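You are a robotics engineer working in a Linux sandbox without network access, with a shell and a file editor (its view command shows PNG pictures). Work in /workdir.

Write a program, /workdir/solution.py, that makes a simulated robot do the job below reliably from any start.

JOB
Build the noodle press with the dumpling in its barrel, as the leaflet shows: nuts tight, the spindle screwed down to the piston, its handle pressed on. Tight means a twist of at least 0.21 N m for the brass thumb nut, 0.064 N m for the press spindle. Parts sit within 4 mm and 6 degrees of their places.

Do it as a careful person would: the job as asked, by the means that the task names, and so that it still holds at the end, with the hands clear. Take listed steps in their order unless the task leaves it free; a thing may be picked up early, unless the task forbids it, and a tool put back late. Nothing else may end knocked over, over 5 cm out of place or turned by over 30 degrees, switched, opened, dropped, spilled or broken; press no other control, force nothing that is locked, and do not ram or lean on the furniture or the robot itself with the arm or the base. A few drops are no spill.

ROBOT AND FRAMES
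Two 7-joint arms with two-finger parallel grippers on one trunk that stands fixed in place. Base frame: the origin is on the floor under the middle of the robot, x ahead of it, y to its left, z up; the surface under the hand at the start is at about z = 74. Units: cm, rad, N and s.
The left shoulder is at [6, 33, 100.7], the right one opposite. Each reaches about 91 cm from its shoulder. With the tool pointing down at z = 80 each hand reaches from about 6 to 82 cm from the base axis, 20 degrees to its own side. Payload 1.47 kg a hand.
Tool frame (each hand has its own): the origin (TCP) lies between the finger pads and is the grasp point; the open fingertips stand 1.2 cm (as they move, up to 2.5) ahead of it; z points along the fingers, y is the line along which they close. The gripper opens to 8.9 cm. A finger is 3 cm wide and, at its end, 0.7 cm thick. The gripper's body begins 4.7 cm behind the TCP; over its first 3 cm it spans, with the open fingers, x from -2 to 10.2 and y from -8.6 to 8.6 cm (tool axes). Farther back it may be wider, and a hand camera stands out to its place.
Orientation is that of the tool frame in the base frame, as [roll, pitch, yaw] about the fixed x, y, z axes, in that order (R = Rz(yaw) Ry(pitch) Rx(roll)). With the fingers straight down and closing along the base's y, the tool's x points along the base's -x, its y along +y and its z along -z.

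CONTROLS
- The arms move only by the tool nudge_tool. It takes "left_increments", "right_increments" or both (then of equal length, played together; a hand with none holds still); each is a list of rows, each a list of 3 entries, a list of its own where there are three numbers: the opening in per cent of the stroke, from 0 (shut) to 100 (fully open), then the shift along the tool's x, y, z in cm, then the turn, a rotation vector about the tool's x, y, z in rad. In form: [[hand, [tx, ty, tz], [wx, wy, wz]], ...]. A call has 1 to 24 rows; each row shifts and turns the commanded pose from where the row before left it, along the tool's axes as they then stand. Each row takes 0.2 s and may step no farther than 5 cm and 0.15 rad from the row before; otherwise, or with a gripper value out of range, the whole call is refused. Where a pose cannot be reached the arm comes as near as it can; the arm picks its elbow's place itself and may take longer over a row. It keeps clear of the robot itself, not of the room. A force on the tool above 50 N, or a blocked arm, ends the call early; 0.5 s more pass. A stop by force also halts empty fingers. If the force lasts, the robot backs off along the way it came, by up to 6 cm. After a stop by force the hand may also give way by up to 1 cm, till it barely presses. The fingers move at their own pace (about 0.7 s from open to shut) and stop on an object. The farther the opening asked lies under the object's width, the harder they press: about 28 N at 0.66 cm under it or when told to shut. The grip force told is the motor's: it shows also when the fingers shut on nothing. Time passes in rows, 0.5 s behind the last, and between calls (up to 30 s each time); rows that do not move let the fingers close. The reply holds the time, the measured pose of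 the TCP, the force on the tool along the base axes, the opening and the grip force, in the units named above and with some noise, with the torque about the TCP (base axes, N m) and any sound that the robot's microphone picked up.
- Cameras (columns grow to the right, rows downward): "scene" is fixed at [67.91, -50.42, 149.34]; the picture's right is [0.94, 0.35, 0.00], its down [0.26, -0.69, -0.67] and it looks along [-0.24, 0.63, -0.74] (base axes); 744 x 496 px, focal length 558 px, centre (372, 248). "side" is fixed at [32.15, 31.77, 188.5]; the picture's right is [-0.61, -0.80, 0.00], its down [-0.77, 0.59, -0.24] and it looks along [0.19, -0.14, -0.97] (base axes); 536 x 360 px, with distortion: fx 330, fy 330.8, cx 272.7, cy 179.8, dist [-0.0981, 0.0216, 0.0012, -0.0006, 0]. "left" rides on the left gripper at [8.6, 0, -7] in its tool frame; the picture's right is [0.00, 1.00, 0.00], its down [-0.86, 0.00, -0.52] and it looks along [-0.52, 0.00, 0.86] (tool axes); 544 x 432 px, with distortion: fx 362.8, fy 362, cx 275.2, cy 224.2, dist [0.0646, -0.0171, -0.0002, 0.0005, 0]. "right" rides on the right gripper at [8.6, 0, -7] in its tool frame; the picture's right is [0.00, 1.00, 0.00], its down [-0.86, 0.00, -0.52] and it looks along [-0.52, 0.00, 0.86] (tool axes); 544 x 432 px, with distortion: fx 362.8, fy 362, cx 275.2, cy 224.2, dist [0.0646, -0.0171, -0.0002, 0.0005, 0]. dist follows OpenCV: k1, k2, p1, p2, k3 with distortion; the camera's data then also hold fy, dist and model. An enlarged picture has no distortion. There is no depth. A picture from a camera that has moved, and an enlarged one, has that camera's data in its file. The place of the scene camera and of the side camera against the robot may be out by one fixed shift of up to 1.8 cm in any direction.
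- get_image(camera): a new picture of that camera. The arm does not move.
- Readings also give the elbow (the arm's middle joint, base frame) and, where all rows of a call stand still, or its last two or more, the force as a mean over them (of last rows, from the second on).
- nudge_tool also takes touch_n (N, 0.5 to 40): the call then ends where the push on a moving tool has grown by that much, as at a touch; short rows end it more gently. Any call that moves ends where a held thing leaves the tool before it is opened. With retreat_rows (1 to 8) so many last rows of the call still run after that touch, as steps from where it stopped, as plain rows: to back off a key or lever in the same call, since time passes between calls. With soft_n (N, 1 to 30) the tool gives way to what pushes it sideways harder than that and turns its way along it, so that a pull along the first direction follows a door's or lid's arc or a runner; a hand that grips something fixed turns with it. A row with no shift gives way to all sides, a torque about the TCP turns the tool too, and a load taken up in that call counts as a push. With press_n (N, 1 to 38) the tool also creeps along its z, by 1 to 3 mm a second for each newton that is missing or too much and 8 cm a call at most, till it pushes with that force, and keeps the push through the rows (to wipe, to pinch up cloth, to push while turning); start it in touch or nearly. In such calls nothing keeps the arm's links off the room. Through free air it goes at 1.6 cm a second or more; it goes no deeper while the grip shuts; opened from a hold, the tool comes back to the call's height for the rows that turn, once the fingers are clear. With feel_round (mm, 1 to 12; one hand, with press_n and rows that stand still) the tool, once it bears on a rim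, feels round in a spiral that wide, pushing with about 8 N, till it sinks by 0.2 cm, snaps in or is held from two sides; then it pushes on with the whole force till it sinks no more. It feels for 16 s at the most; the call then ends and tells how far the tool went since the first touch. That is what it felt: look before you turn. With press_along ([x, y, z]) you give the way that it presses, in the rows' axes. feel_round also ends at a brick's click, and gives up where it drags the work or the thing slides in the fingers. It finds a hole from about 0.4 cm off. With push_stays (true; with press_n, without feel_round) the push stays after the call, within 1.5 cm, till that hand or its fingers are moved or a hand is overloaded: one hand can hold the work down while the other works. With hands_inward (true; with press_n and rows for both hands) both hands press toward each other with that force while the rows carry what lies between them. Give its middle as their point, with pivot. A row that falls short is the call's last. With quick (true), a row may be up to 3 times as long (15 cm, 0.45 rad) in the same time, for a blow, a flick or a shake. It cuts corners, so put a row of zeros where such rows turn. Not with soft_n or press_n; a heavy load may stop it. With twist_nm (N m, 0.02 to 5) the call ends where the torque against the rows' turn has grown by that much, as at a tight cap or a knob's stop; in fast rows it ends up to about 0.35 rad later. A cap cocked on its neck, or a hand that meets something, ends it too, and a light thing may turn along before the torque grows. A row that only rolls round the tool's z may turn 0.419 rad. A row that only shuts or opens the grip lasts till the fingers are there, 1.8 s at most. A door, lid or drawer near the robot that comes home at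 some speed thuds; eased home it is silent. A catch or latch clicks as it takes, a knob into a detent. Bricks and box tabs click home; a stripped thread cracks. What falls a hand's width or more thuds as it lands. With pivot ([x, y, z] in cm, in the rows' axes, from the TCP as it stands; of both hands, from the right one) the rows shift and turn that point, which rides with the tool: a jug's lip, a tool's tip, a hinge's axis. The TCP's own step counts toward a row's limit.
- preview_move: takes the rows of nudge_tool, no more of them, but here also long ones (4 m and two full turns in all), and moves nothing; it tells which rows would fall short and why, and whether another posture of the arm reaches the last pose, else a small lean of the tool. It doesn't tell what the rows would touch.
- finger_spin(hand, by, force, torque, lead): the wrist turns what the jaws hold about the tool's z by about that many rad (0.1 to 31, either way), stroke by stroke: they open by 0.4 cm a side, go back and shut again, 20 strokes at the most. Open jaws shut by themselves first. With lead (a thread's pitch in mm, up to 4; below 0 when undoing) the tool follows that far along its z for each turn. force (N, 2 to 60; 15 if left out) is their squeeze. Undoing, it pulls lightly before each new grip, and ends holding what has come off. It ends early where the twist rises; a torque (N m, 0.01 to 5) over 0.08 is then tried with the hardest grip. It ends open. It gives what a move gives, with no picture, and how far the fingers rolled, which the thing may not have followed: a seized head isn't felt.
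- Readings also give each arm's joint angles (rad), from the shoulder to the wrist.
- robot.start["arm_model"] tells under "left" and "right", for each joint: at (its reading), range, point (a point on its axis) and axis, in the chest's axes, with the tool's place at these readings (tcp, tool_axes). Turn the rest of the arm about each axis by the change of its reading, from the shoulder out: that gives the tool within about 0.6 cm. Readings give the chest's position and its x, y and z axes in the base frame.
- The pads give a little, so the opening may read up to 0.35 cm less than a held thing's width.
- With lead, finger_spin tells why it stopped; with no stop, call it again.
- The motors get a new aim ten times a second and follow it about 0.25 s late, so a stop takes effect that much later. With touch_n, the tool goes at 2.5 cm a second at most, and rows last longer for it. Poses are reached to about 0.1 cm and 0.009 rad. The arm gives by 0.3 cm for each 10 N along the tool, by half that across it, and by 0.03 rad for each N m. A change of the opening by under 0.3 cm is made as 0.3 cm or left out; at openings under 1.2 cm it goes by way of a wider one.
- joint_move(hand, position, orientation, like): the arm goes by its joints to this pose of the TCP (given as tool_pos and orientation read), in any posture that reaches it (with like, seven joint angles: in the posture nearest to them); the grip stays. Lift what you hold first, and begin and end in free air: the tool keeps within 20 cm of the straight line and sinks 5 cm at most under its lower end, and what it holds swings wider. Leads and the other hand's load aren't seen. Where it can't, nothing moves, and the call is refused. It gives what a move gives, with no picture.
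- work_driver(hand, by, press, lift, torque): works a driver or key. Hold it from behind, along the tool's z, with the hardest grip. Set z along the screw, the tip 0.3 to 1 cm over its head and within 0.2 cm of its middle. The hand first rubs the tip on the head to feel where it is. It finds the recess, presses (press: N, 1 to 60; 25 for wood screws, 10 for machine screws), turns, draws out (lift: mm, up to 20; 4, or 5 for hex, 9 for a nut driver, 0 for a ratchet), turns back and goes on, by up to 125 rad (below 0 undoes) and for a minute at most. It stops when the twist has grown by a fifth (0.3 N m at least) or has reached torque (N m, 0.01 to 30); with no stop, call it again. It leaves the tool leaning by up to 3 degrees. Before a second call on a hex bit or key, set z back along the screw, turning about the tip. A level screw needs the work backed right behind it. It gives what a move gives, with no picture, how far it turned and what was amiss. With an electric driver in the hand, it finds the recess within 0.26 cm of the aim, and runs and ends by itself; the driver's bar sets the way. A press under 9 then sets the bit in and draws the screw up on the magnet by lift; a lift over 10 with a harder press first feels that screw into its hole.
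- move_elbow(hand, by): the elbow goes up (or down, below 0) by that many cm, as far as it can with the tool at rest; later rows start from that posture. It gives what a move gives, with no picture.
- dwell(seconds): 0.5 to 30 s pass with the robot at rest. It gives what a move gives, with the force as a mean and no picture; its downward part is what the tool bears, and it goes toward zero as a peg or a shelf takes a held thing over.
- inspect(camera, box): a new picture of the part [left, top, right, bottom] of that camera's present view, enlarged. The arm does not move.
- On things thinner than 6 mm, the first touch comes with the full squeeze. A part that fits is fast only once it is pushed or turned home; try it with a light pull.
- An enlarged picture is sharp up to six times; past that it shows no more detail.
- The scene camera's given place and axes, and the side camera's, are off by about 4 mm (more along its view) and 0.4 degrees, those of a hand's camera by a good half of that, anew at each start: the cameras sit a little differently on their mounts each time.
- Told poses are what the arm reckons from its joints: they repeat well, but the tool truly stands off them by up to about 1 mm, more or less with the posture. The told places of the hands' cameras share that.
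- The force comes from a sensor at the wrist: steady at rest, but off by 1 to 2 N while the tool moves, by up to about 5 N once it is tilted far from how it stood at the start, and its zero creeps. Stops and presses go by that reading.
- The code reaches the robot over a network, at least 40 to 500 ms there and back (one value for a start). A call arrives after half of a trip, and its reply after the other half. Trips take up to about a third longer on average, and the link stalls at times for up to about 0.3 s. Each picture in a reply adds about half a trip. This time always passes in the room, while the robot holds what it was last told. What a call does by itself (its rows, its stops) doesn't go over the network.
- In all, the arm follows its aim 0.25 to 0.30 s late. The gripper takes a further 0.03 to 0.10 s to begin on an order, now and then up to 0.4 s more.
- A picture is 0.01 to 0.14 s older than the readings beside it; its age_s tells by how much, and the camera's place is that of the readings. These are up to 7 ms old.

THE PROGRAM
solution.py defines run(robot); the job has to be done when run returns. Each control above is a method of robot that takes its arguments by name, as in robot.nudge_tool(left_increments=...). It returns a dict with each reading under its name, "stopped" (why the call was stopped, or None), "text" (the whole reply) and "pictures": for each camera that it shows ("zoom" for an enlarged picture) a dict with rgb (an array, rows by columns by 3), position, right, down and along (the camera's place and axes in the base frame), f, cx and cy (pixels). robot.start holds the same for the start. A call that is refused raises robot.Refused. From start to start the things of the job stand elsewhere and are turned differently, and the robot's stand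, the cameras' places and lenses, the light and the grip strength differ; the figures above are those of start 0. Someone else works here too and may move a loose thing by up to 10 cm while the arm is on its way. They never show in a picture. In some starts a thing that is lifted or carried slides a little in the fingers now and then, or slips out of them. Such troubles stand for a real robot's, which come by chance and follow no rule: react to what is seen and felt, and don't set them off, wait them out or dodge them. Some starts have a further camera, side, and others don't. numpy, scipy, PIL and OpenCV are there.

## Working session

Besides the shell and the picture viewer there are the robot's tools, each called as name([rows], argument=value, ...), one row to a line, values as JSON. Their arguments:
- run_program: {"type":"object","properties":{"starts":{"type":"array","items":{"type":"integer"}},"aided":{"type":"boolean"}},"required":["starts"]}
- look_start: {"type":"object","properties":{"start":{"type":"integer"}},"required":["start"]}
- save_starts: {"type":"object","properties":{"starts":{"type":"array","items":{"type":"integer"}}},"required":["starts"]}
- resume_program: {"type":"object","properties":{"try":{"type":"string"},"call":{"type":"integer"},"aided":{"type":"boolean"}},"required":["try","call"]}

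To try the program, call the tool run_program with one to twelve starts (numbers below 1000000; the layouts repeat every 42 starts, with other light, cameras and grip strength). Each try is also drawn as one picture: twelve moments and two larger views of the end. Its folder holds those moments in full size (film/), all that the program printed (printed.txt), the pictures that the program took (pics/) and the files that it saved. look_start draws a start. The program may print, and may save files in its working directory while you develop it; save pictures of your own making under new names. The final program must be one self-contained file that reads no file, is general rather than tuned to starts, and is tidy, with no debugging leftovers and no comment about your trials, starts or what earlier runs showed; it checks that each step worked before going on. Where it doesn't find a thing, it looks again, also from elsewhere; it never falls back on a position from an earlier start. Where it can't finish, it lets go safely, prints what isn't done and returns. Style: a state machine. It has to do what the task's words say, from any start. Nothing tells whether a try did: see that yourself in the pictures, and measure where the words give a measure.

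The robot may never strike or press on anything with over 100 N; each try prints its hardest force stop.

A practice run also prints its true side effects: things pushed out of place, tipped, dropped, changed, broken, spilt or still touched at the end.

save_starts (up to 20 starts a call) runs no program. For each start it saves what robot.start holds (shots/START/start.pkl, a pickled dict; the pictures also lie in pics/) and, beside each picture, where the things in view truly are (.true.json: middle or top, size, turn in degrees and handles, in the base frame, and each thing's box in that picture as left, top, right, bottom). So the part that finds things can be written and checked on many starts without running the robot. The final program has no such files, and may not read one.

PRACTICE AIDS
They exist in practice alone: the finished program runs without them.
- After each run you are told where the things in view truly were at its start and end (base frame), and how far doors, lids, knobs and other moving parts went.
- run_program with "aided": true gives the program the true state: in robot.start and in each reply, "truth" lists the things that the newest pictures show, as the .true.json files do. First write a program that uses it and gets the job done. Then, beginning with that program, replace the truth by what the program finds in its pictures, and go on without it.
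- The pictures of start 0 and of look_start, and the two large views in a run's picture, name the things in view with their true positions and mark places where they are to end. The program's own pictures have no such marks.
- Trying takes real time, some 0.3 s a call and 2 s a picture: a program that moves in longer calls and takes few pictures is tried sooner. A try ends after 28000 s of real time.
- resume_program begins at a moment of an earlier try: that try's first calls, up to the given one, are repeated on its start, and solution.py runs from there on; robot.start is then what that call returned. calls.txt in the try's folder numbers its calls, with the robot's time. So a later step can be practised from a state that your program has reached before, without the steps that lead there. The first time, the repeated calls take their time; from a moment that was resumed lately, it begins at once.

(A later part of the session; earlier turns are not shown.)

run_program(starts=[1,2,3,5,6,8,9,10,11,12,15,31], aided=true)

```text
start 1: the program ran to its end; ended at 1460 s after 671 calls; force stops 0; side effects: none; picture: runs/032_start1/film.png
truly, at the start (base frame, cm): cast iron press foot middle [56.2, 10.0, 75.6], turned -90.0 degrees; catch dish middle [45.7, 30.0, 75.2], turned -90.0 degrees; three-cornered plate middle [47.0, 50.5, 74.8], turned -90.0 degrees; three-armed yoke middle [62.5, 50.5, 75.4], turned -90.0 degrees; press leg middle [67.2, -8.5, 84.4], turned -90.0 degrees; brass sleeve middle [57.7, -8.5, 79.1], turned -90.0 degrees; press leg middle [67.2, -16.0, 84.4], turned -90.0 degrees; brass sleeve middle [57.7, -16.0, 79.1], turned -90.0 degrees; press leg middle [67.2, -23.5, 84.4], turned -90.0 degrees; brass sleeve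 middle [57.7, -23.5, 79.1], turned -90.0 degrees; holed die cup middle [56.7, 29.0, 75.6], turned -90.0 degrees; press barrel middle [57.7, -33.0, 77.5], turned -90.0 degrees; rice dumpling middle [43.7, -33.0, 76.1], turned -90.0 degrees; press piston middle [49.2, -23.5, 77.0], turned -90.0 degrees; brass thumb nut middle [42.2, -8.5, 75.1], turned -90.0 degrees; brass thumb nut middle [42.2, -16.0, 75.1], turned -90.0 degrees
truly, at the end (base frame, cm): cast iron press foot middle [56.2, 10.0, 75.6], turned -90.0 degrees; catch dish middle [56.2, 10.0, 76.2], turned -93.0 degrees; three-cornered plate middle [58.0, 10.0, 83.6], turned -90.0 degrees; three-armed yoke middle [58.0, 10.0, 94.5], turned -90.0 degrees; press leg middle [63.4, 10.0, 85.4], turned -2.0 degrees; brass sleeve middle [63.4, 10.0, 88.7], turned -59.0 degrees; press leg middle [52.6, 16.3, 85.4], turned 28.0 degrees; brass sleeve middle [52.6, 16.3, 88.7], turned -30.0 degrees; press leg middle [52.6, 3.8, 85.4], turned -32.0 degrees; brass sleeve middle [52.6, 3.8, 88.7], turned -62.0 degrees; holed die cup middle [56.2, 10.0, 84.4], turned -91.0 degrees; press barrel middle [56.3, 9.9, 86.7], turned -1.0 degrees; rice dumpling middle [56.5, 10.1, 85.3], turned -26.0 degrees; press piston middle [56.3, 9.8, 89.6], turned -120.0 degrees; brass thumb nut middle [63.4, 10.0, 95.0], turned -114.0 degrees; brass thumb nut middle [52.6, 16.2, 95.0], turned -170.0 degrees
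  long seat cup (call 153)
  (call 192, GRASP)
dumpling: it is not in the fingers
  long seat nut (call 430)
  long seat handle (call 665)
The noodle press is built.
clock 1459.5 calls 671 left to do 0

start 2: the program ran to its end; ended at 1379 s after 679 calls; force stops 0; side effects: none; picture: runs/032_start2/film.png
truly, at the start (base frame, cm): cast iron press foot middle [61.2, 15.0, 75.6], turned -90.0 degrees; catch dish middle [51.1, 36.1, 75.2], turned -88.0 degrees; three-cornered plate middle [51.7, 56.6, 74.8], turned -88.0 degrees; three-armed yoke middle [67.2, 57.2, 75.4], turned -88.0 degrees; press leg middle [72.2, -3.5, 84.4], turned -90.0 degrees; brass sleeve middle [62.7, -3.5, 79.1], turned -90.0 degrees; press leg middle [72.2, -11.0, 84.4], turned -90.0 degrees; brass sleeve middle [62.7, -11.0, 79.1], turned -90.0 degrees; press leg middle [72.2, -18.5, 84.4], turned -90.0 degrees; brass sleeve middle [62.7, -18.5, 79.1], turned -90.0 degrees; holed die cup middle [62.1, 35.5, 75.6], turned -88.0 degrees; press barrel middle [62.7, -28.0, 77.5], turned -90.0 degrees; rice dumpling middle [48.7, -28.0, 76.1], turned -90.0 degrees; press piston middle [54.2, -18.5, 77.0], turned -90.0 degrees; brass thumb nut middle [47.2, -3.5, 75.1], turned -90.0 degrees; brass thumb nut middle [47.2, -11.0, 75.1], turned -90.0 degrees
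truly, at the end (base frame, cm): cast iron press foot middle [61.2, 15.0, 75.6], turned -90.0 degrees; catch dish middle [61.2, 15.0, 76.2], turned -72.0 degrees; three-cornered plate middle [63.0, 15.0, 83.6], turned -90.0 degrees; three-armed yoke middle [63.0, 15.0, 94.5], turned -90.0 degrees; press leg middle [68.4, 15.0, 85.4], turned -92.0 degrees; brass sleeve middle [68.5, 15.1, 88.7], turned -48.0 degrees; press leg middle [57.6, 21.3, 85.4], turned 29.0 degrees; brass sleeve middle [57.7, 21.2, 88.7], turned -29.0 degrees; press leg middle [57.6, 8.8, 85.4], turned -32.0 degrees; brass sleeve middle [57.6, 8.8, 88.7], turned 1.0 degrees; holed die cup middle [61.2, 15.0, 84.4], turned 152.0 degrees; press barrel middle [61.3, 15.1, 86.7], turned 11.0 degrees; rice dumpling middle [61.4, 15.1, 85.3], turned -104.0 degrees; press piston middle [61.2, 15.1, 89.6], turned -134.0 degrees; brass thumb nut middle [68.4, 15.0, 95.0], turned -111.0 degrees; brass thumb nut middle [57.6, 21.2, 95.0], turned -170.0 degrees
  jump barrel [-0.02 -0.03 -0.66] in ALIGN (call 169)
  (call 629, GRASP)
handle: the left hand fell short: stopped in row 5 (left hand): the held thing left the tool; the commanded pose is now the measured one
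  long seat handle (call 661)
The noodle press is built.
clock 1378.9 calls 679 left to do 0

start 3: the program ran to its end; ended at 299 s after 131 calls; force stops 0; side effects: none; picture: runs/032_start3/film.png
truly, at the start (base frame, cm): cast iron press foot middle [61.2, 25.0, 75.6], turned -90.0 degrees; catch dish middle [49.8, 46.4, 75.2], turned -92.0 degrees; three-cornered plate middle [51.7, 66.8, 74.8], turned -92.0 degrees; three-armed yoke middle [67.2, 66.3, 75.4], turned -92.0 degrees; press leg middle [72.3, 6.3, 84.4], turned -91.0 degrees; brass sleeve middle [62.8, 6.4, 79.1], turned -91.0 degrees; press leg middle [72.2, -1.2, 84.4], turned -91.0 degrees; brass sleeve middle [62.7, -1.1, 79.1], turned -91.0 degrees; press leg middle [72.1, -8.7, 84.4], turned -91.0 degrees; brass sleeve middle [62.6, -8.6, 79.1], turned -91.0 degrees; holed die cup middle [60.8, 45.0, 75.6], turned -92.0 degrees; press barrel middle [62.5, -18.1, 77.5], turned -91.0 degrees; rice dumpling middle [48.5, -18.0, 76.1], turned -91.0 degrees; press piston middle [54.1, -8.5, 77.0], turned -91.0 degrees; brass thumb nut middle [47.3, 6.5, 75.1], turned -91.0 degrees; brass thumb nut middle [47.2, -1.0, 75.1], turned -91.0 degrees
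truly, at the end (base frame, cm): cast iron press foot middle [59.3, 22.7, 75.6], turned -104.0 degrees; catch dish middle [59.4, 23.0, 76.2], turned -125.0 degrees; three-cornered plate middle [51.7, 66.8, 74.8], turned -92.0 degrees; three-armed yoke middle [67.2, 66.3, 75.4], turned -92.0 degrees; press leg middle [64.4, 22.8, 86.4], turned -104.0 degrees; brass sleeve middle [62.8, 6.3, 79.1], turned -91.0 degrees; press leg middle [64.7, 19.7, 77.7], turned -155.0 degrees; brass sleeve middle [62.7, -1.2, 79.1], turned -91.0 degrees; press leg middle [53.7, 15.8, 86.5], turned -43.0 degrees; brass sleeve middle [62.6, -8.7, 79.1], turned -91.0 degrees; holed die cup middle [60.8, 45.0, 75.6], turned -92.0 degrees; press barrel middle [62.5, -18.2, 77.5], turned -91.0 degrees; rice dumpling middle [48.5, -18.0, 76.1], turned -91.0 degrees; press piston middle [54.1, -8.6, 77.0], turned -91.0 degrees; brass thumb nut middle [47.3, 6.5, 75.1], turned -91.0 degrees; brass thumb nut middle [47.2, -1.0, 75.1], turned -91.0 degrees
  (call 109, FIND_PRESS)
leg: the press is nowhere to be seen
  (call 112, FIND_PRESS)
leg: the press is nowhere to be seen
  (call 115, FIND_PRESS)
leg: the press is nowhere to be seen
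  (call 118, FIND_PRESS)
leg: the press is nowhere to be seen
  (call 121, FIND_PRESS)
leg: the press is nowhere to be seen
  (call 124, FIND_PRESS)
leg: the press is nowhere to be seen
  (call 127, FIND_PRESS)
leg: the press is nowhere to be seen
  (call 130, FIND_PRESS)
leg: the press is nowhere to be seen
Not done: leg, plate, cup, barrel, dumpling, piston, sleeve, sleeve, sleeve, yoke, nut, nut, nut, spindle, handle
clock 299.1 calls 131 left to do 15

start 5: the program ran to its end; ended at 344 s after 160 calls; force stops 0; side effects: none; picture: runs/032_start5/film.png
truly, at the start (base frame, cm): cast iron press foot middle [57.5, 25.5, 75.6], turned -89.0 degrees; catch dish middle [45.6, 45.7, 75.2], turned -89.0 degrees; three-cornered plate middle [46.6, 66.2, 74.8], turned -89.0 degrees; three-armed yoke middle [62.1, 66.4, 75.4], turned -89.0 degrees; press leg middle [66.4, 7.3, 84.4], turned -88.0 degrees; brass sleeve middle [56.9, 6.9, 79.1], turned -88.0 degrees; press leg middle [66.7, -0.2, 84.4], turned -88.0 degrees; brass sleeve middle [57.2, -0.5, 79.1], turned -88.0 degrees; press leg middle [67.0, -7.7, 84.4], turned -88.0 degrees; brass sleeve middle [57.5, -8.0, 79.1], turned -88.0 degrees; holed die cup middle [56.7, 44.9, 75.6], turned -89.0 degrees; press barrel middle [57.8, -17.5, 77.5], turned -88.0 degrees; rice dumpling middle [43.9, -18.0, 76.1], turned -88.0 degrees; press piston middle [49.0, -8.4, 77.0], turned -88.0 degrees; brass thumb nut middle [41.5, 6.4, 75.1], turned -88.0 degrees; brass thumb nut middle [41.7, -1.1, 75.1], turned -88.0 degrees
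truly, at the end (base frame, cm): cast iron press foot middle [57.5, 25.5, 75.6], turned -89.0 degrees; catch dish middle [57.5, 25.8, 76.2], turned -74.0 degrees; three-cornered plate middle [46.6, 66.2, 74.8], turned -89.0 degrees; three-armed yoke middle [62.1, 66.4, 75.4], turned -89.0 degrees; press leg middle [66.4, 7.3, 84.4], turned -88.0 degrees; brass sleeve middle [56.9, 6.9, 79.1], turned -88.0 degrees; press leg middle [66.7, -0.2, 84.4], turned -88.0 degrees; brass sleeve middle [57.2, -0.5, 79.1], turned -88.0 degrees; press leg middle [67.0, -7.7, 84.4], turned -88.0 degrees; brass sleeve middle [57.5, -8.0, 79.1], turned -88.0 degrees; holed die cup middle [56.7, 44.9, 75.6], turned -89.0 degrees; press barrel middle [57.8, -17.5, 77.5], turned -88.0 degrees; rice dumpling middle [43.9, -18.0, 76.1], turned -88.0 degrees; press piston middle [49.0, -8.4, 77.0], turned -88.0 degrees; brass thumb nut middle [41.5, 6.4, 75.1], turned -88.0 degrees; brass thumb nut middle [41.7, -1.1, 75.1], turned -88.0 degrees
  (call 48, CHECK)
dish: it is not in its place
  (call 70, CHOOSE)
dish: no hand can bring the dish to the press
  (call 91, CHOOSE)
dish: no hand can bring the dish to the press
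  (call 96, CHOOSE)
dish: no hand can bring the dish to the press
  (call 114, CHOOSE)
dish: no hand can bring the dish to the press
  (call 134, CHOOSE)
dish: no hand can bring the dish to the press
  (call 140, CHOOSE)
dish: no hand can bring the dish to the press
  (call 159, CHOOSE)
dish: no hand can bring the dish to the press
Not done: dish, leg, leg, leg, plate, cup, barrel, dumpling, piston, sleeve, sleeve, sleeve, yoke, nut, nut, nut, spindle, handle
clock 344.1 calls 160 left to do 18

start 6: the program ran to its end; ended at 1317 s after 653 calls; force stops 0; side effects: none; picture: runs/032_start6/film.png
truly, at the start (base frame, cm): cast iron press foot middle [53.8, 10.1, 75.6], turned -92.0 degrees; catch dish middle [46.0, 30.4, 75.2], turned -89.0 degrees; three-cornered plate middle [46.9, 51.0, 74.8], turned -89.0 degrees; three-armed yoke middle [62.4, 51.3, 75.4], turned -89.0 degrees; press leg middle [67.2, -8.5, 84.4], turned -90.0 degrees; brass sleeve middle [57.7, -8.5, 79.1], turned -90.0 degrees; press leg middle [67.2, -16.0, 84.4], turned -90.0 degrees; brass sleeve middle [57.7, -16.0, 79.1], turned -90.0 degrees; press leg middle [67.2, -23.5, 84.4], turned -90.0 degrees; brass sleeve middle [57.7, -23.5, 79.1], turned -90.0 degrees; holed die cup middle [57.0, 29.7, 75.6], turned -89.0 degrees; press barrel middle [57.7, -33.0, 77.5], turned -90.0 degrees; rice dumpling middle [43.7, -33.0, 76.1], turned -90.0 degrees; press piston middle [49.2, -23.5, 77.0], turned -90.0 degrees; brass thumb nut middle [42.2, -8.5, 75.1], turned -90.0 degrees; brass thumb nut middle [42.2, -16.0, 75.1], turned -90.0 degrees
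truly, at the end (base frame, cm): cast iron press foot middle [53.8, 10.1, 75.6], turned -92.0 degrees; catch dish middle [53.8, 10.1, 76.2], turned -90.0 degrees; three-cornered plate middle [55.6, 10.0, 83.6], turned -92.0 degrees; three-armed yoke middle [55.6, 10.0, 94.5], turned -92.0 degrees; press leg middle [61.0, 9.8, 85.4], turned -4.0 degrees; brass sleeve middle [61.0, 9.8, 88.7], turned -60.0 degrees; press leg middle [50.4, 16.5, 85.4], turned 26.0 degrees; brass sleeve middle [50.4, 16.5, 88.7], turned -32.0 degrees; press leg middle [50.0, 4.0, 85.4], turned -34.0 degrees; brass sleeve middle [50.0, 4.1, 88.7], turned -63.0 degrees; holed die cup middle [53.8, 10.0, 84.4], turned -92.0 degrees; press barrel middle [53.9, 10.1, 86.7], turned -62.0 degrees; rice dumpling middle [53.9, 10.1, 85.3], turned -123.0 degrees; press piston middle [53.9, 10.1, 89.6], turned -47.0 degrees; brass thumb nut middle [61.0, 9.8, 95.0], turned -117.0 degrees; brass thumb nut middle [50.4, 16.5, 95.0], turned -173.0 degrees
  (call 180, REACH)
dumpling: it is not where it was
  long seat spindle (call 585)
The noodle press is built.
clock 1316.8 calls 653 left to do 0

start 8: the program ran to its end; ended at 1309 s after 650 calls; force stops 0; side effects: none; picture: runs/032_start8/film.png
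truly, at the start (base frame, cm): cast iron press foot middle [56.2, 15.0, 75.6], turned -90.0 degrees; catch dish middle [44.2, 37.3, 75.2], turned -89.0 degrees; three-cornered plate middle [45.2, 57.8, 74.8], turned -89.0 degrees; three-armed yoke middle [60.7, 58.0, 75.4], turned -89.0 degrees; press leg middle [67.2, -3.5, 84.4], turned -90.0 degrees; brass sleeve middle [57.7, -3.5, 79.1], turned -90.0 degrees; press leg middle [67.2, -11.0, 84.4], turned -90.0 degrees; brass sleeve middle [57.7, -11.0, 79.1], turned -90.0 degrees; press leg middle [67.2, -18.5, 84.4], turned -90.0 degrees; brass sleeve middle [57.7, -18.5, 79.1], turned -90.0 degrees; holed die cup middle [55.2, 36.5, 75.6], turned -89.0 degrees; press barrel middle [57.7, -28.0, 77.5], turned -90.0 degrees; rice dumpling middle [43.7, -28.0, 76.1], turned -90.0 degrees; press piston middle [49.2, -18.5, 77.0], turned -90.0 degrees; brass thumb nut middle [42.2, -3.5, 75.1], turned -90.0 degrees; brass thumb nut middle [42.2, -11.0, 75.1], turned -90.0 degrees
truly, at the end (base frame, cm): cast iron press foot middle [56.2, 15.0, 75.6], turned -90.0 degrees; catch dish middle [56.2, 15.0, 76.2], turned -72.0 degrees; three-cornered plate middle [58.1, 15.0, 83.6], turned -90.0 degrees; three-armed yoke middle [58.0, 15.1, 94.5], turned -90.0 degrees; press leg middle [63.4, 15.0, 85.4], turned -92.0 degrees; brass sleeve middle [63.4, 15.1, 88.7], turned -59.0 degrees; press leg middle [52.6, 21.3, 85.4], turned 29.0 degrees; brass sleeve middle [52.7, 21.3, 88.7], turned -59.0 degrees; press leg middle [52.6, 8.8, 85.4], turned -32.0 degrees; brass sleeve middle [52.6, 8.8, 88.7], turned -61.0 degrees; holed die cup middle [56.2, 15.0, 84.4], turned 135.0 degrees; press barrel middle [56.3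, 15.1, 86.7], turned 17.0 degrees; rice dumpling middle [56.3, 14.9, 85.3], turned -124.0 degrees; press piston middle [56.3, 15.1, 89.6], turned -45.0 degrees; brass thumb nut middle [63.4, 15.0, 95.0], turned -114.0 degrees; brass thumb nut middle [52.6, 21.3, 95.0], turned -171.0 degrees
  (call 133, REACH)
cup: it is not where it was
  jump dumpling [ 0.33 -0.51 -0.05] in ALIGN (call 199)
  long seat handle (call 644)
The noodle press is built.
clock 1309.4 calls 650 left to do 0

start 9: the program ran to its end; ended at 1453 s after 656 calls; force stops 0; side effects: none; picture: runs/032_start9/film.png
truly, at the start (base frame, cm): cast iron press foot middle [46.2, 20.0, 75.6], turned -90.0 degrees; catch dish middle [35.7, 40.0, 75.2], turned -90.0 degrees; three-cornered plate middle [37.0, 60.5, 74.8], turned -90.0 degrees; three-armed yoke middle [52.5, 60.5, 75.4], turned -90.0 degrees; press leg middle [57.2, 1.5, 84.4], turned -90.0 degrees; brass sleeve middle [47.7, 1.5, 79.1], turned -90.0 degrees; press leg middle [57.2, -6.0, 84.4], turned -90.0 degrees; brass sleeve middle [47.7, -6.0, 79.1], turned -90.0 degrees; press leg middle [57.2, -13.5, 84.4], turned -90.0 degrees; brass sleeve middle [47.7, -13.5, 79.1], turned -90.0 degrees; holed die cup middle [46.7, 39.0, 75.6], turned -90.0 degrees; press barrel middle [47.7, -23.0, 77.5], turned -90.0 degrees; rice dumpling middle [33.7, -23.0, 76.1], turned -90.0 degrees; press piston middle [39.2, -13.5, 77.0], turned -90.0 degrees; brass thumb nut middle [32.2, 1.5, 75.1], turned -90.0 degrees; brass thumb nut middle [32.2, -6.0, 75.1], turned -90.0 degrees
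truly, at the end (base frame, cm): cast iron press foot middle [46.2, 20.0, 75.6], turned -90.0 degrees; catch dish middle [46.2, 20.1, 76.2], turned -72.0 degrees; three-cornered plate middle [48.0, 20.0, 83.6], turned -91.0 degrees; three-armed yoke middle [48.0, 20.1, 94.5], turned -90.0 degrees; press leg middle [53.4, 20.0, 85.4], turned -92.0 degrees; brass sleeve middle [53.5, 20.1, 88.7], turned -59.0 degrees; press leg middle [42.6, 26.3, 85.4], turned -61.0 degrees; brass sleeve middle [42.7, 26.3, 88.7], turned -59.0 degrees; press leg middle [42.6, 13.8, 85.4], turned -32.0 degrees; brass sleeve middle [42.6, 13.8, 88.7], turned -74.0 degrees; holed die cup middle [46.2, 20.0, 84.4], turned 149.0 degrees; press barrel middle [46.3, 20.0, 86.7], turned -106.0 degrees; rice dumpling middle [46.3, 20.1, 85.3], turned -83.0 degrees; press piston middle [46.3, 19.9, 89.6], turned -45.0 degrees; brass thumb nut middle [53.4, 20.0, 95.0], turned -115.0 degrees; brass thumb nut middle [42.6, 26.3, 95.0], turned -64.0 degrees
  long seat barrel (call 172)
  long seat piston (call 218)
  (call 394, REACH)
nut: it is not where it was
  long seat handle (call 650)
The noodle press is built.
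clock 1452.5 calls 656 left to do 0

start 10: the program ran to its end; ended at 1174 s after 622 calls; force stops 0; side effects: none; picture: runs/032_start10/film.png
truly, at the start (base frame, cm): cast iron press foot middle [50.3, 25.1, 75.6], turned -93.0 degrees; catch dish middle [41.3, 46.2, 75.2], turned -89.0 degrees; three-cornered plate middle [42.2, 66.7, 74.8], turned -89.0 degrees; three-armed yoke middle [57.7, 67.0, 75.4], turned -89.0 degrees; press leg middle [62.2, 6.5, 84.4], turned -90.0 degrees; brass sleeve middle [52.7, 6.5, 79.1], turned -90.0 degrees; press leg middle [62.2, -1.0, 84.4], turned -90.0 degrees; brass sleeve middle [52.7, -1.0, 79.1], turned -90.0 degrees; press leg middle [62.2, -8.5, 84.4], turned -90.0 degrees; brass sleeve middle [52.7, -8.5, 79.1], turned -90.0 degrees; holed die cup middle [52.3, 45.4, 75.6], turned -89.0 degrees; press barrel middle [52.7, -18.0, 77.5], turned -90.0 degrees; rice dumpling middle [38.7, -18.0, 76.1], turned -90.0 degrees; press piston middle [44.2, -8.5, 77.0], turned -90.0 degrees; brass thumb nut middle [37.2, 6.5, 75.1], turned -90.0 degrees; brass thumb nut middle [37.2, -1.0, 75.1], turned -90.0 degrees
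truly, at the end (base frame, cm): cast iron press foot middle [52.0, 26.0, 75.6], turned -87.0 degrees; catch dish middle [51.9, 26.2, 76.2], turned -67.0 degrees; three-cornered plate middle [53.8, 26.1, 83.6], turned -87.0 degrees; three-armed yoke middle [53.8, 26.1, 94.5], turned -87.0 degrees; press leg middle [59.2, 26.3, 85.4], turned 1.0 degrees; brass sleeve middle [59.2, 26.3, 88.7], turned -56.0 degrees; press leg middle [48.1, 32.0, 85.4], turned -59.0 degrees; brass sleeve middle [48.2, 32.0, 88.7], turned -40.0 degrees; press leg middle [48.7, 19.6, 85.4], turned -119.0 degrees; brass sleeve middle [48.7, 19.5, 88.7], turned -57.0 degrees; holed die cup middle [52.1, 25.9, 84.4], turned 154.0 degrees; press barrel middle [52.1, 25.9, 86.7], turned -102.0 degrees; rice dumpling middle [52.2, 25.6, 85.3], turned -81.0 degrees; press piston middle [52.2, 25.9, 89.6], turned -42.0 degrees; brass thumb nut middle [59.2, 26.3, 95.0], turned -126.0 degrees; brass thumb nut middle [48.1, 32.0, 95.0], turned -111.0 degrees
  jump foot [ 0.59 -0.08 -0.  ] in CHECK (call 69)
  jump foot [ 1.14  1.02 -0.  ] in CHECK (call 89)
The noodle press is built.
clock 1173.7 calls 622 left to do 0

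start 11: the program ran to its end; ended at 1387 s after 655 calls; force stops 0; side effects: press dumpling broken; picture: runs/032_start11/film.png
truly, at the start (base frame, cm): cast iron press foot middle [55.0, 10.1, 75.6], turned -88.0 degrees; catch dish middle [45.6, 30.6, 75.2], turned -90.0 degrees; three-cornered plate middle [47.0, 51.1, 74.8], turned -90.0 degrees; three-armed yoke middle [62.5, 51.0, 75.4], turned -90.0 degrees; press leg middle [67.2, -8.5, 84.4], turned -90.0 degrees; brass sleeve middle [57.7, -8.5, 79.1], turned -90.0 degrees; press leg middle [67.2, -16.0, 84.4], turned -90.0 degrees; brass sleeve middle [57.7, -16.0, 79.1], turned -90.0 degrees; press leg middle [67.2, -23.5, 84.4], turned -90.0 degrees; brass sleeve middle [57.7, -23.5, 79.1], turned -90.0 degrees; holed die cup middle [56.6, 29.5, 75.6], turned -90.0 degrees; press barrel middle [57.7, -33.0, 77.5], turned -90.0 degrees; rice dumpling middle [43.7, -33.0, 76.1], turned -90.0 degrees; press piston middle [49.2, -23.5, 77.0], turned -90.0 degrees; brass thumb nut middle [42.2, -8.5, 75.1], turned -90.0 degrees; brass thumb nut middle [42.2, -16.0, 75.1], turned -90.0 degrees
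truly, at the end (base frame, cm): cast iron press foot middle [55.0, 10.1, 75.6], turned -88.0 degrees; catch dish middle [55.0, 10.1, 76.2], turned -89.0 degrees; three-cornered plate middle [56.8, 10.1, 83.6], turned -88.0 degrees; three-armed yoke middle [56.8, 10.1, 94.5], turned -88.0 degrees; press leg middle [62.2, 10.3, 85.4], turned 0.0 degrees; brass sleeve middle [62.2, 10.2, 88.7], turned -72.0 degrees; press leg middle [51.2, 16.2, 85.4], turned 30.0 degrees; brass sleeve middle [51.2, 16.2, 88.7], turned -102.0 degrees; press leg middle [51.6, 3.7, 85.4], turned -30.0 degrees; brass sleeve middle [51.6, 3.7, 88.7], turned -74.0 degrees; holed die cup middle [55.1, 10.0, 84.4], turned -89.0 degrees; press barrel middle [55.0, 10.0, 86.7], turned 2.0 degrees; rice dumpling middle [55.2, 9.9, 85.3], turned -117.0 degrees; press piston middle [54.9, 10.0, 89.6], turned -118.0 degrees; brass thumb nut middle [62.2, 10.3, 95.0], turned -112.0 degrees; brass thumb nut middle [51.2, 16.2, 95.0], turned -173.0 degrees
  (call 188, GRASP)
dumpling: it is not in the fingers
  jump dumpling [-0.07 -0.09 -0.52] in ALIGN (call 210)
The noodle press is built.
clock 1386.5 calls 655 left to do 0

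start 12: the program ran to its end; ended at 1525 s after 712 calls; force stops 0; side effects: none; picture: runs/032_start12/film.png
truly, at the start (base frame, cm): cast iron press foot middle [51.2, 15.0, 75.6], turned -90.0 degrees; catch dish middle [40.2, 37.7, 75.2], turned -91.0 degrees; three-cornered plate middle [42.0, 58.1, 74.8], turned -91.0 degrees; three-armed yoke middle [57.5, 57.8, 75.4], turned -91.0 degrees; press leg middle [62.2, -3.5, 84.4], turned -90.0 degrees; brass sleeve middle [52.7, -3.5, 79.1], turned -90.0 degrees; press leg middle [62.2, -11.0, 84.4], turned -90.0 degrees; brass sleeve middle [52.7, -11.0, 79.1], turned -90.0 degrees; press leg middle [62.2, -18.5, 84.4], turned -90.0 degrees; brass sleeve middle [52.7, -18.5, 79.1], turned -90.0 degrees; holed die cup middle [51.2, 36.4, 75.6], turned -91.0 degrees; press barrel middle [52.7, -28.0, 77.5], turned -90.0 degrees; rice dumpling middle [38.7, -28.0, 76.1], turned -90.0 degrees; press piston middle [44.2, -18.5, 77.0], turned -90.0 degrees; brass thumb nut middle [37.2, -3.5, 75.1], turned -90.0 degrees; brass thumb nut middle [37.2, -11.0, 75.1], turned -90.0 degrees
truly, at the end (base frame, cm): cast iron press foot middle [51.2, 15.1, 75.6], turned -90.0 degrees; catch dish middle [51.2, 15.1, 76.2], turned -92.0 degrees; three-cornered plate middle [52.9, 15.0, 83.6], turned -90.0 degrees; three-armed yoke middle [53.0, 15.1, 94.5], turned -90.0 degrees; press leg middle [58.4, 15.1, 85.4], turned -92.0 degrees; brass sleeve middle [58.4, 15.1, 88.7], turned -58.0 degrees; press leg middle [47.6, 21.3, 85.4], turned -152.0 degrees; brass sleeve middle [47.6, 21.3, 88.7], turned -53.0 degrees; press leg middle [47.6, 8.8, 85.4], turned -31.0 degrees; brass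 sleeve middle [47.6, 8.8, 88.7], turned -60.0 degrees; holed die cup middle [51.2, 15.1, 84.4], turned 149.0 degrees; press barrel middle [51.3, 15.1, 86.7], turned -60.0 degrees; rice dumpling middle [51.2, 15.3, 85.3], turned -87.0 degrees; press piston middle [51.4, 15.0, 89.6], turned -32.0 degrees; brass thumb nut middle [58.4, 15.1, 95.0], turned -114.0 degrees; brass thumb nut middle [47.6, 21.3, 95.0], turned -174.0 degrees
  (call 74, SEAT)
leg: it does not go in
  long seat leg (call 94)
  jump leg [ 0.3   0.72 -0.  ] in ALIGN (call 130)
  (call 131, ALIGN)
leg: the right hand fell short: stopped in row 9 (right hand): the force on the tool changed by as much as was asked; the commanded pose now lies on the row's line, as far along as the tool got
  (call 242, REACH)
piston: it is not where it was
  jump sleeve [-0.02 -0.01 -1.41] in ALIGN (call 306)
  long seat handle (call 695)
The noodle press is built.
clock 1525.1 calls 712 left to do 0

start 15: the program ran to its end; ended at 1397 s after 665 calls; force stops 0; side effects: none; picture: runs/032_start15/film.png
truly, at the start (base frame, cm): cast iron press foot middle [61.2, 15.1, 75.6], turned -89.0 degrees; catch dish middle [50.6, 36.9, 75.2], turned -90.0 degrees; three-cornered plate middle [51.8, 57.4, 74.8], turned -90.0 degrees; three-armed yoke middle [67.3, 57.5, 75.4], turned -90.0 degrees; press leg middle [72.2, -3.5, 84.4], turned -90.0 degrees; brass sleeve middle [62.7, -3.5, 79.1], turned -90.0 degrees; press leg middle [72.2, -11.0, 84.4], turned -90.0 degrees; brass sleeve middle [62.7, -11.0, 79.1], turned -90.0 degrees; press leg middle [72.2, -18.5, 84.4], turned -90.0 degrees; brass sleeve middle [62.7, -18.5, 79.1], turned -90.0 degrees; holed die cup middle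 [61.6, 36.0, 75.6], turned -90.0 degrees; press barrel middle [62.7, -28.0, 77.5], turned -90.0 degrees; rice dumpling middle [48.7, -28.0, 76.1], turned -90.0 degrees; press piston middle [54.2, -18.5, 77.0], turned -90.0 degrees; brass thumb nut middle [47.2, -3.5, 75.1], turned -90.0 degrees; brass thumb nut middle [47.2, -11.0, 75.1], turned -90.0 degrees
truly, at the end (base frame, cm): cast iron press foot middle [61.1, 15.1, 75.6], turned -89.0 degrees; catch dish middle [61.1, 15.1, 76.2], turned -104.0 degrees; three-cornered plate middle [63.0, 15.0, 83.6], turned -89.0 degrees; three-armed yoke middle [62.9, 15.1, 94.5], turned -90.0 degrees; press leg middle [68.3, 15.1, 85.4], turned -91.0 degrees; brass sleeve middle [68.3, 15.1, 88.7], turned -45.0 degrees; press leg middle [57.5, 21.3, 85.4], turned 29.0 degrees; brass sleeve middle [57.5, 21.2, 88.7], turned -29.0 degrees; press leg middle [57.6, 8.8, 85.4], turned -31.0 degrees; brass sleeve middle [57.6, 8.9, 88.7], turned 2.0 degrees; holed die cup middle [61.2, 15.1, 84.4], turned 152.0 degrees; press barrel middle [61.2, 15.1, 86.7], turned 16.0 degrees; rice dumpling middle [61.1, 15.3, 85.3], turned -94.0 degrees; press piston middle [61.2, 15.1, 89.6], turned -134.0 degrees; brass thumb nut middle [68.3, 15.1, 95.0], turned -111.0 degrees; brass thumb nut middle [57.5, 21.3, 95.0], turned -174.0 degrees
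  (call 33, REACH)
dish: it is not where it was
  jump dumpling [ 0.41 -0.58 -0.03] in ALIGN (call 213)
  jump yoke [ 0.    0.04 -0.66] in ALIGN (call 325)
The noodle press is built.
clock 1396.6 calls 665 left to do 0

start 31: the program ran to its end; ended at 1278 s after 663 calls; force stops 0; side effects: none; picture: runs/032_start31/film.png
truly, at the start (base frame, cm): cast iron press foot middle [51.1, 10.0, 75.6], turned -87.0 degrees; catch dish middle [41.0, 30.4, 75.2], turned -87.0 degrees; three-cornered plate middle [41.4, 51.0, 74.8], turned -87.0 degrees; three-armed yoke middle [56.8, 51.7, 75.4], turned -87.0 degrees; press leg middle [62.2, -8.5, 84.4], turned -90.0 degrees; brass sleeve middle [52.7, -8.5, 79.1], turned -90.0 degrees; press leg middle [62.2, -16.0, 84.4], turned -90.0 degrees; brass sleeve middle [52.7, -16.0, 79.1], turned -90.0 degrees; press leg middle [62.2, -23.5, 84.4], turned -90.0 degrees; brass sleeve middle [52.7, -23.5, 79.1], turned -90.0 degrees; holed die cup middle [52.0, 29.9, 75.6], turned -87.0 degrees; press barrel middle [52.7, -33.0, 77.5], turned -90.0 degrees; rice dumpling middle [38.7, -33.0, 76.1], turned -90.0 degrees; press piston middle [44.2, -23.5, 77.0], turned -90.0 degrees; brass thumb nut middle [37.2, -8.5, 75.1], turned -90.0 degrees; brass thumb nut middle [37.2, -16.0, 75.1], turned -90.0 degrees
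truly, at the end (base frame, cm): cast iron press foot middle [51.1, 9.9, 75.6], turned -87.0 degrees; catch dish middle [51.1, 9.9, 76.2], turned -83.0 degrees; three-cornered plate middle [52.9, 10.0, 83.6], turned -87.0 degrees; three-armed yoke middle [52.9, 10.1, 94.5], turned -87.0 degrees; press leg middle [58.3, 10.3, 85.4], turned -89.0 degrees; brass sleeve middle [58.3, 10.3, 88.7], turned -72.0 degrees; press leg middle [47.2, 16.0, 85.4], turned -59.0 degrees; brass sleeve middle [47.3, 16.0, 88.7], turned -70.0 degrees; press leg middle [47.8, 3.5, 85.4], turned -29.0 degrees; brass sleeve middle [47.8, 3.6, 88.7], turned -58.0 degrees; holed die cup middle [51.1, 10.0, 84.4], turned -85.0 degrees; press barrel middle [51.2, 9.9, 86.7], turned 3.0 degrees; rice dumpling middle [51.3, 10.2, 85.3], turned -27.0 degrees; press piston middle [51.3, 9.9, 89.6], turned -42.0 degrees; brass thumb nut middle [58.3, 10.3, 95.0], turned -112.0 degrees; brass thumb nut middle [47.2, 16.0, 95.0], turned -169.0 degrees
  (call 158, SEAT)
cup: it does not go in
  long seat cup (call 174)
The noodle press is built.
clock 1277.6 calls 663 left to do 0
```

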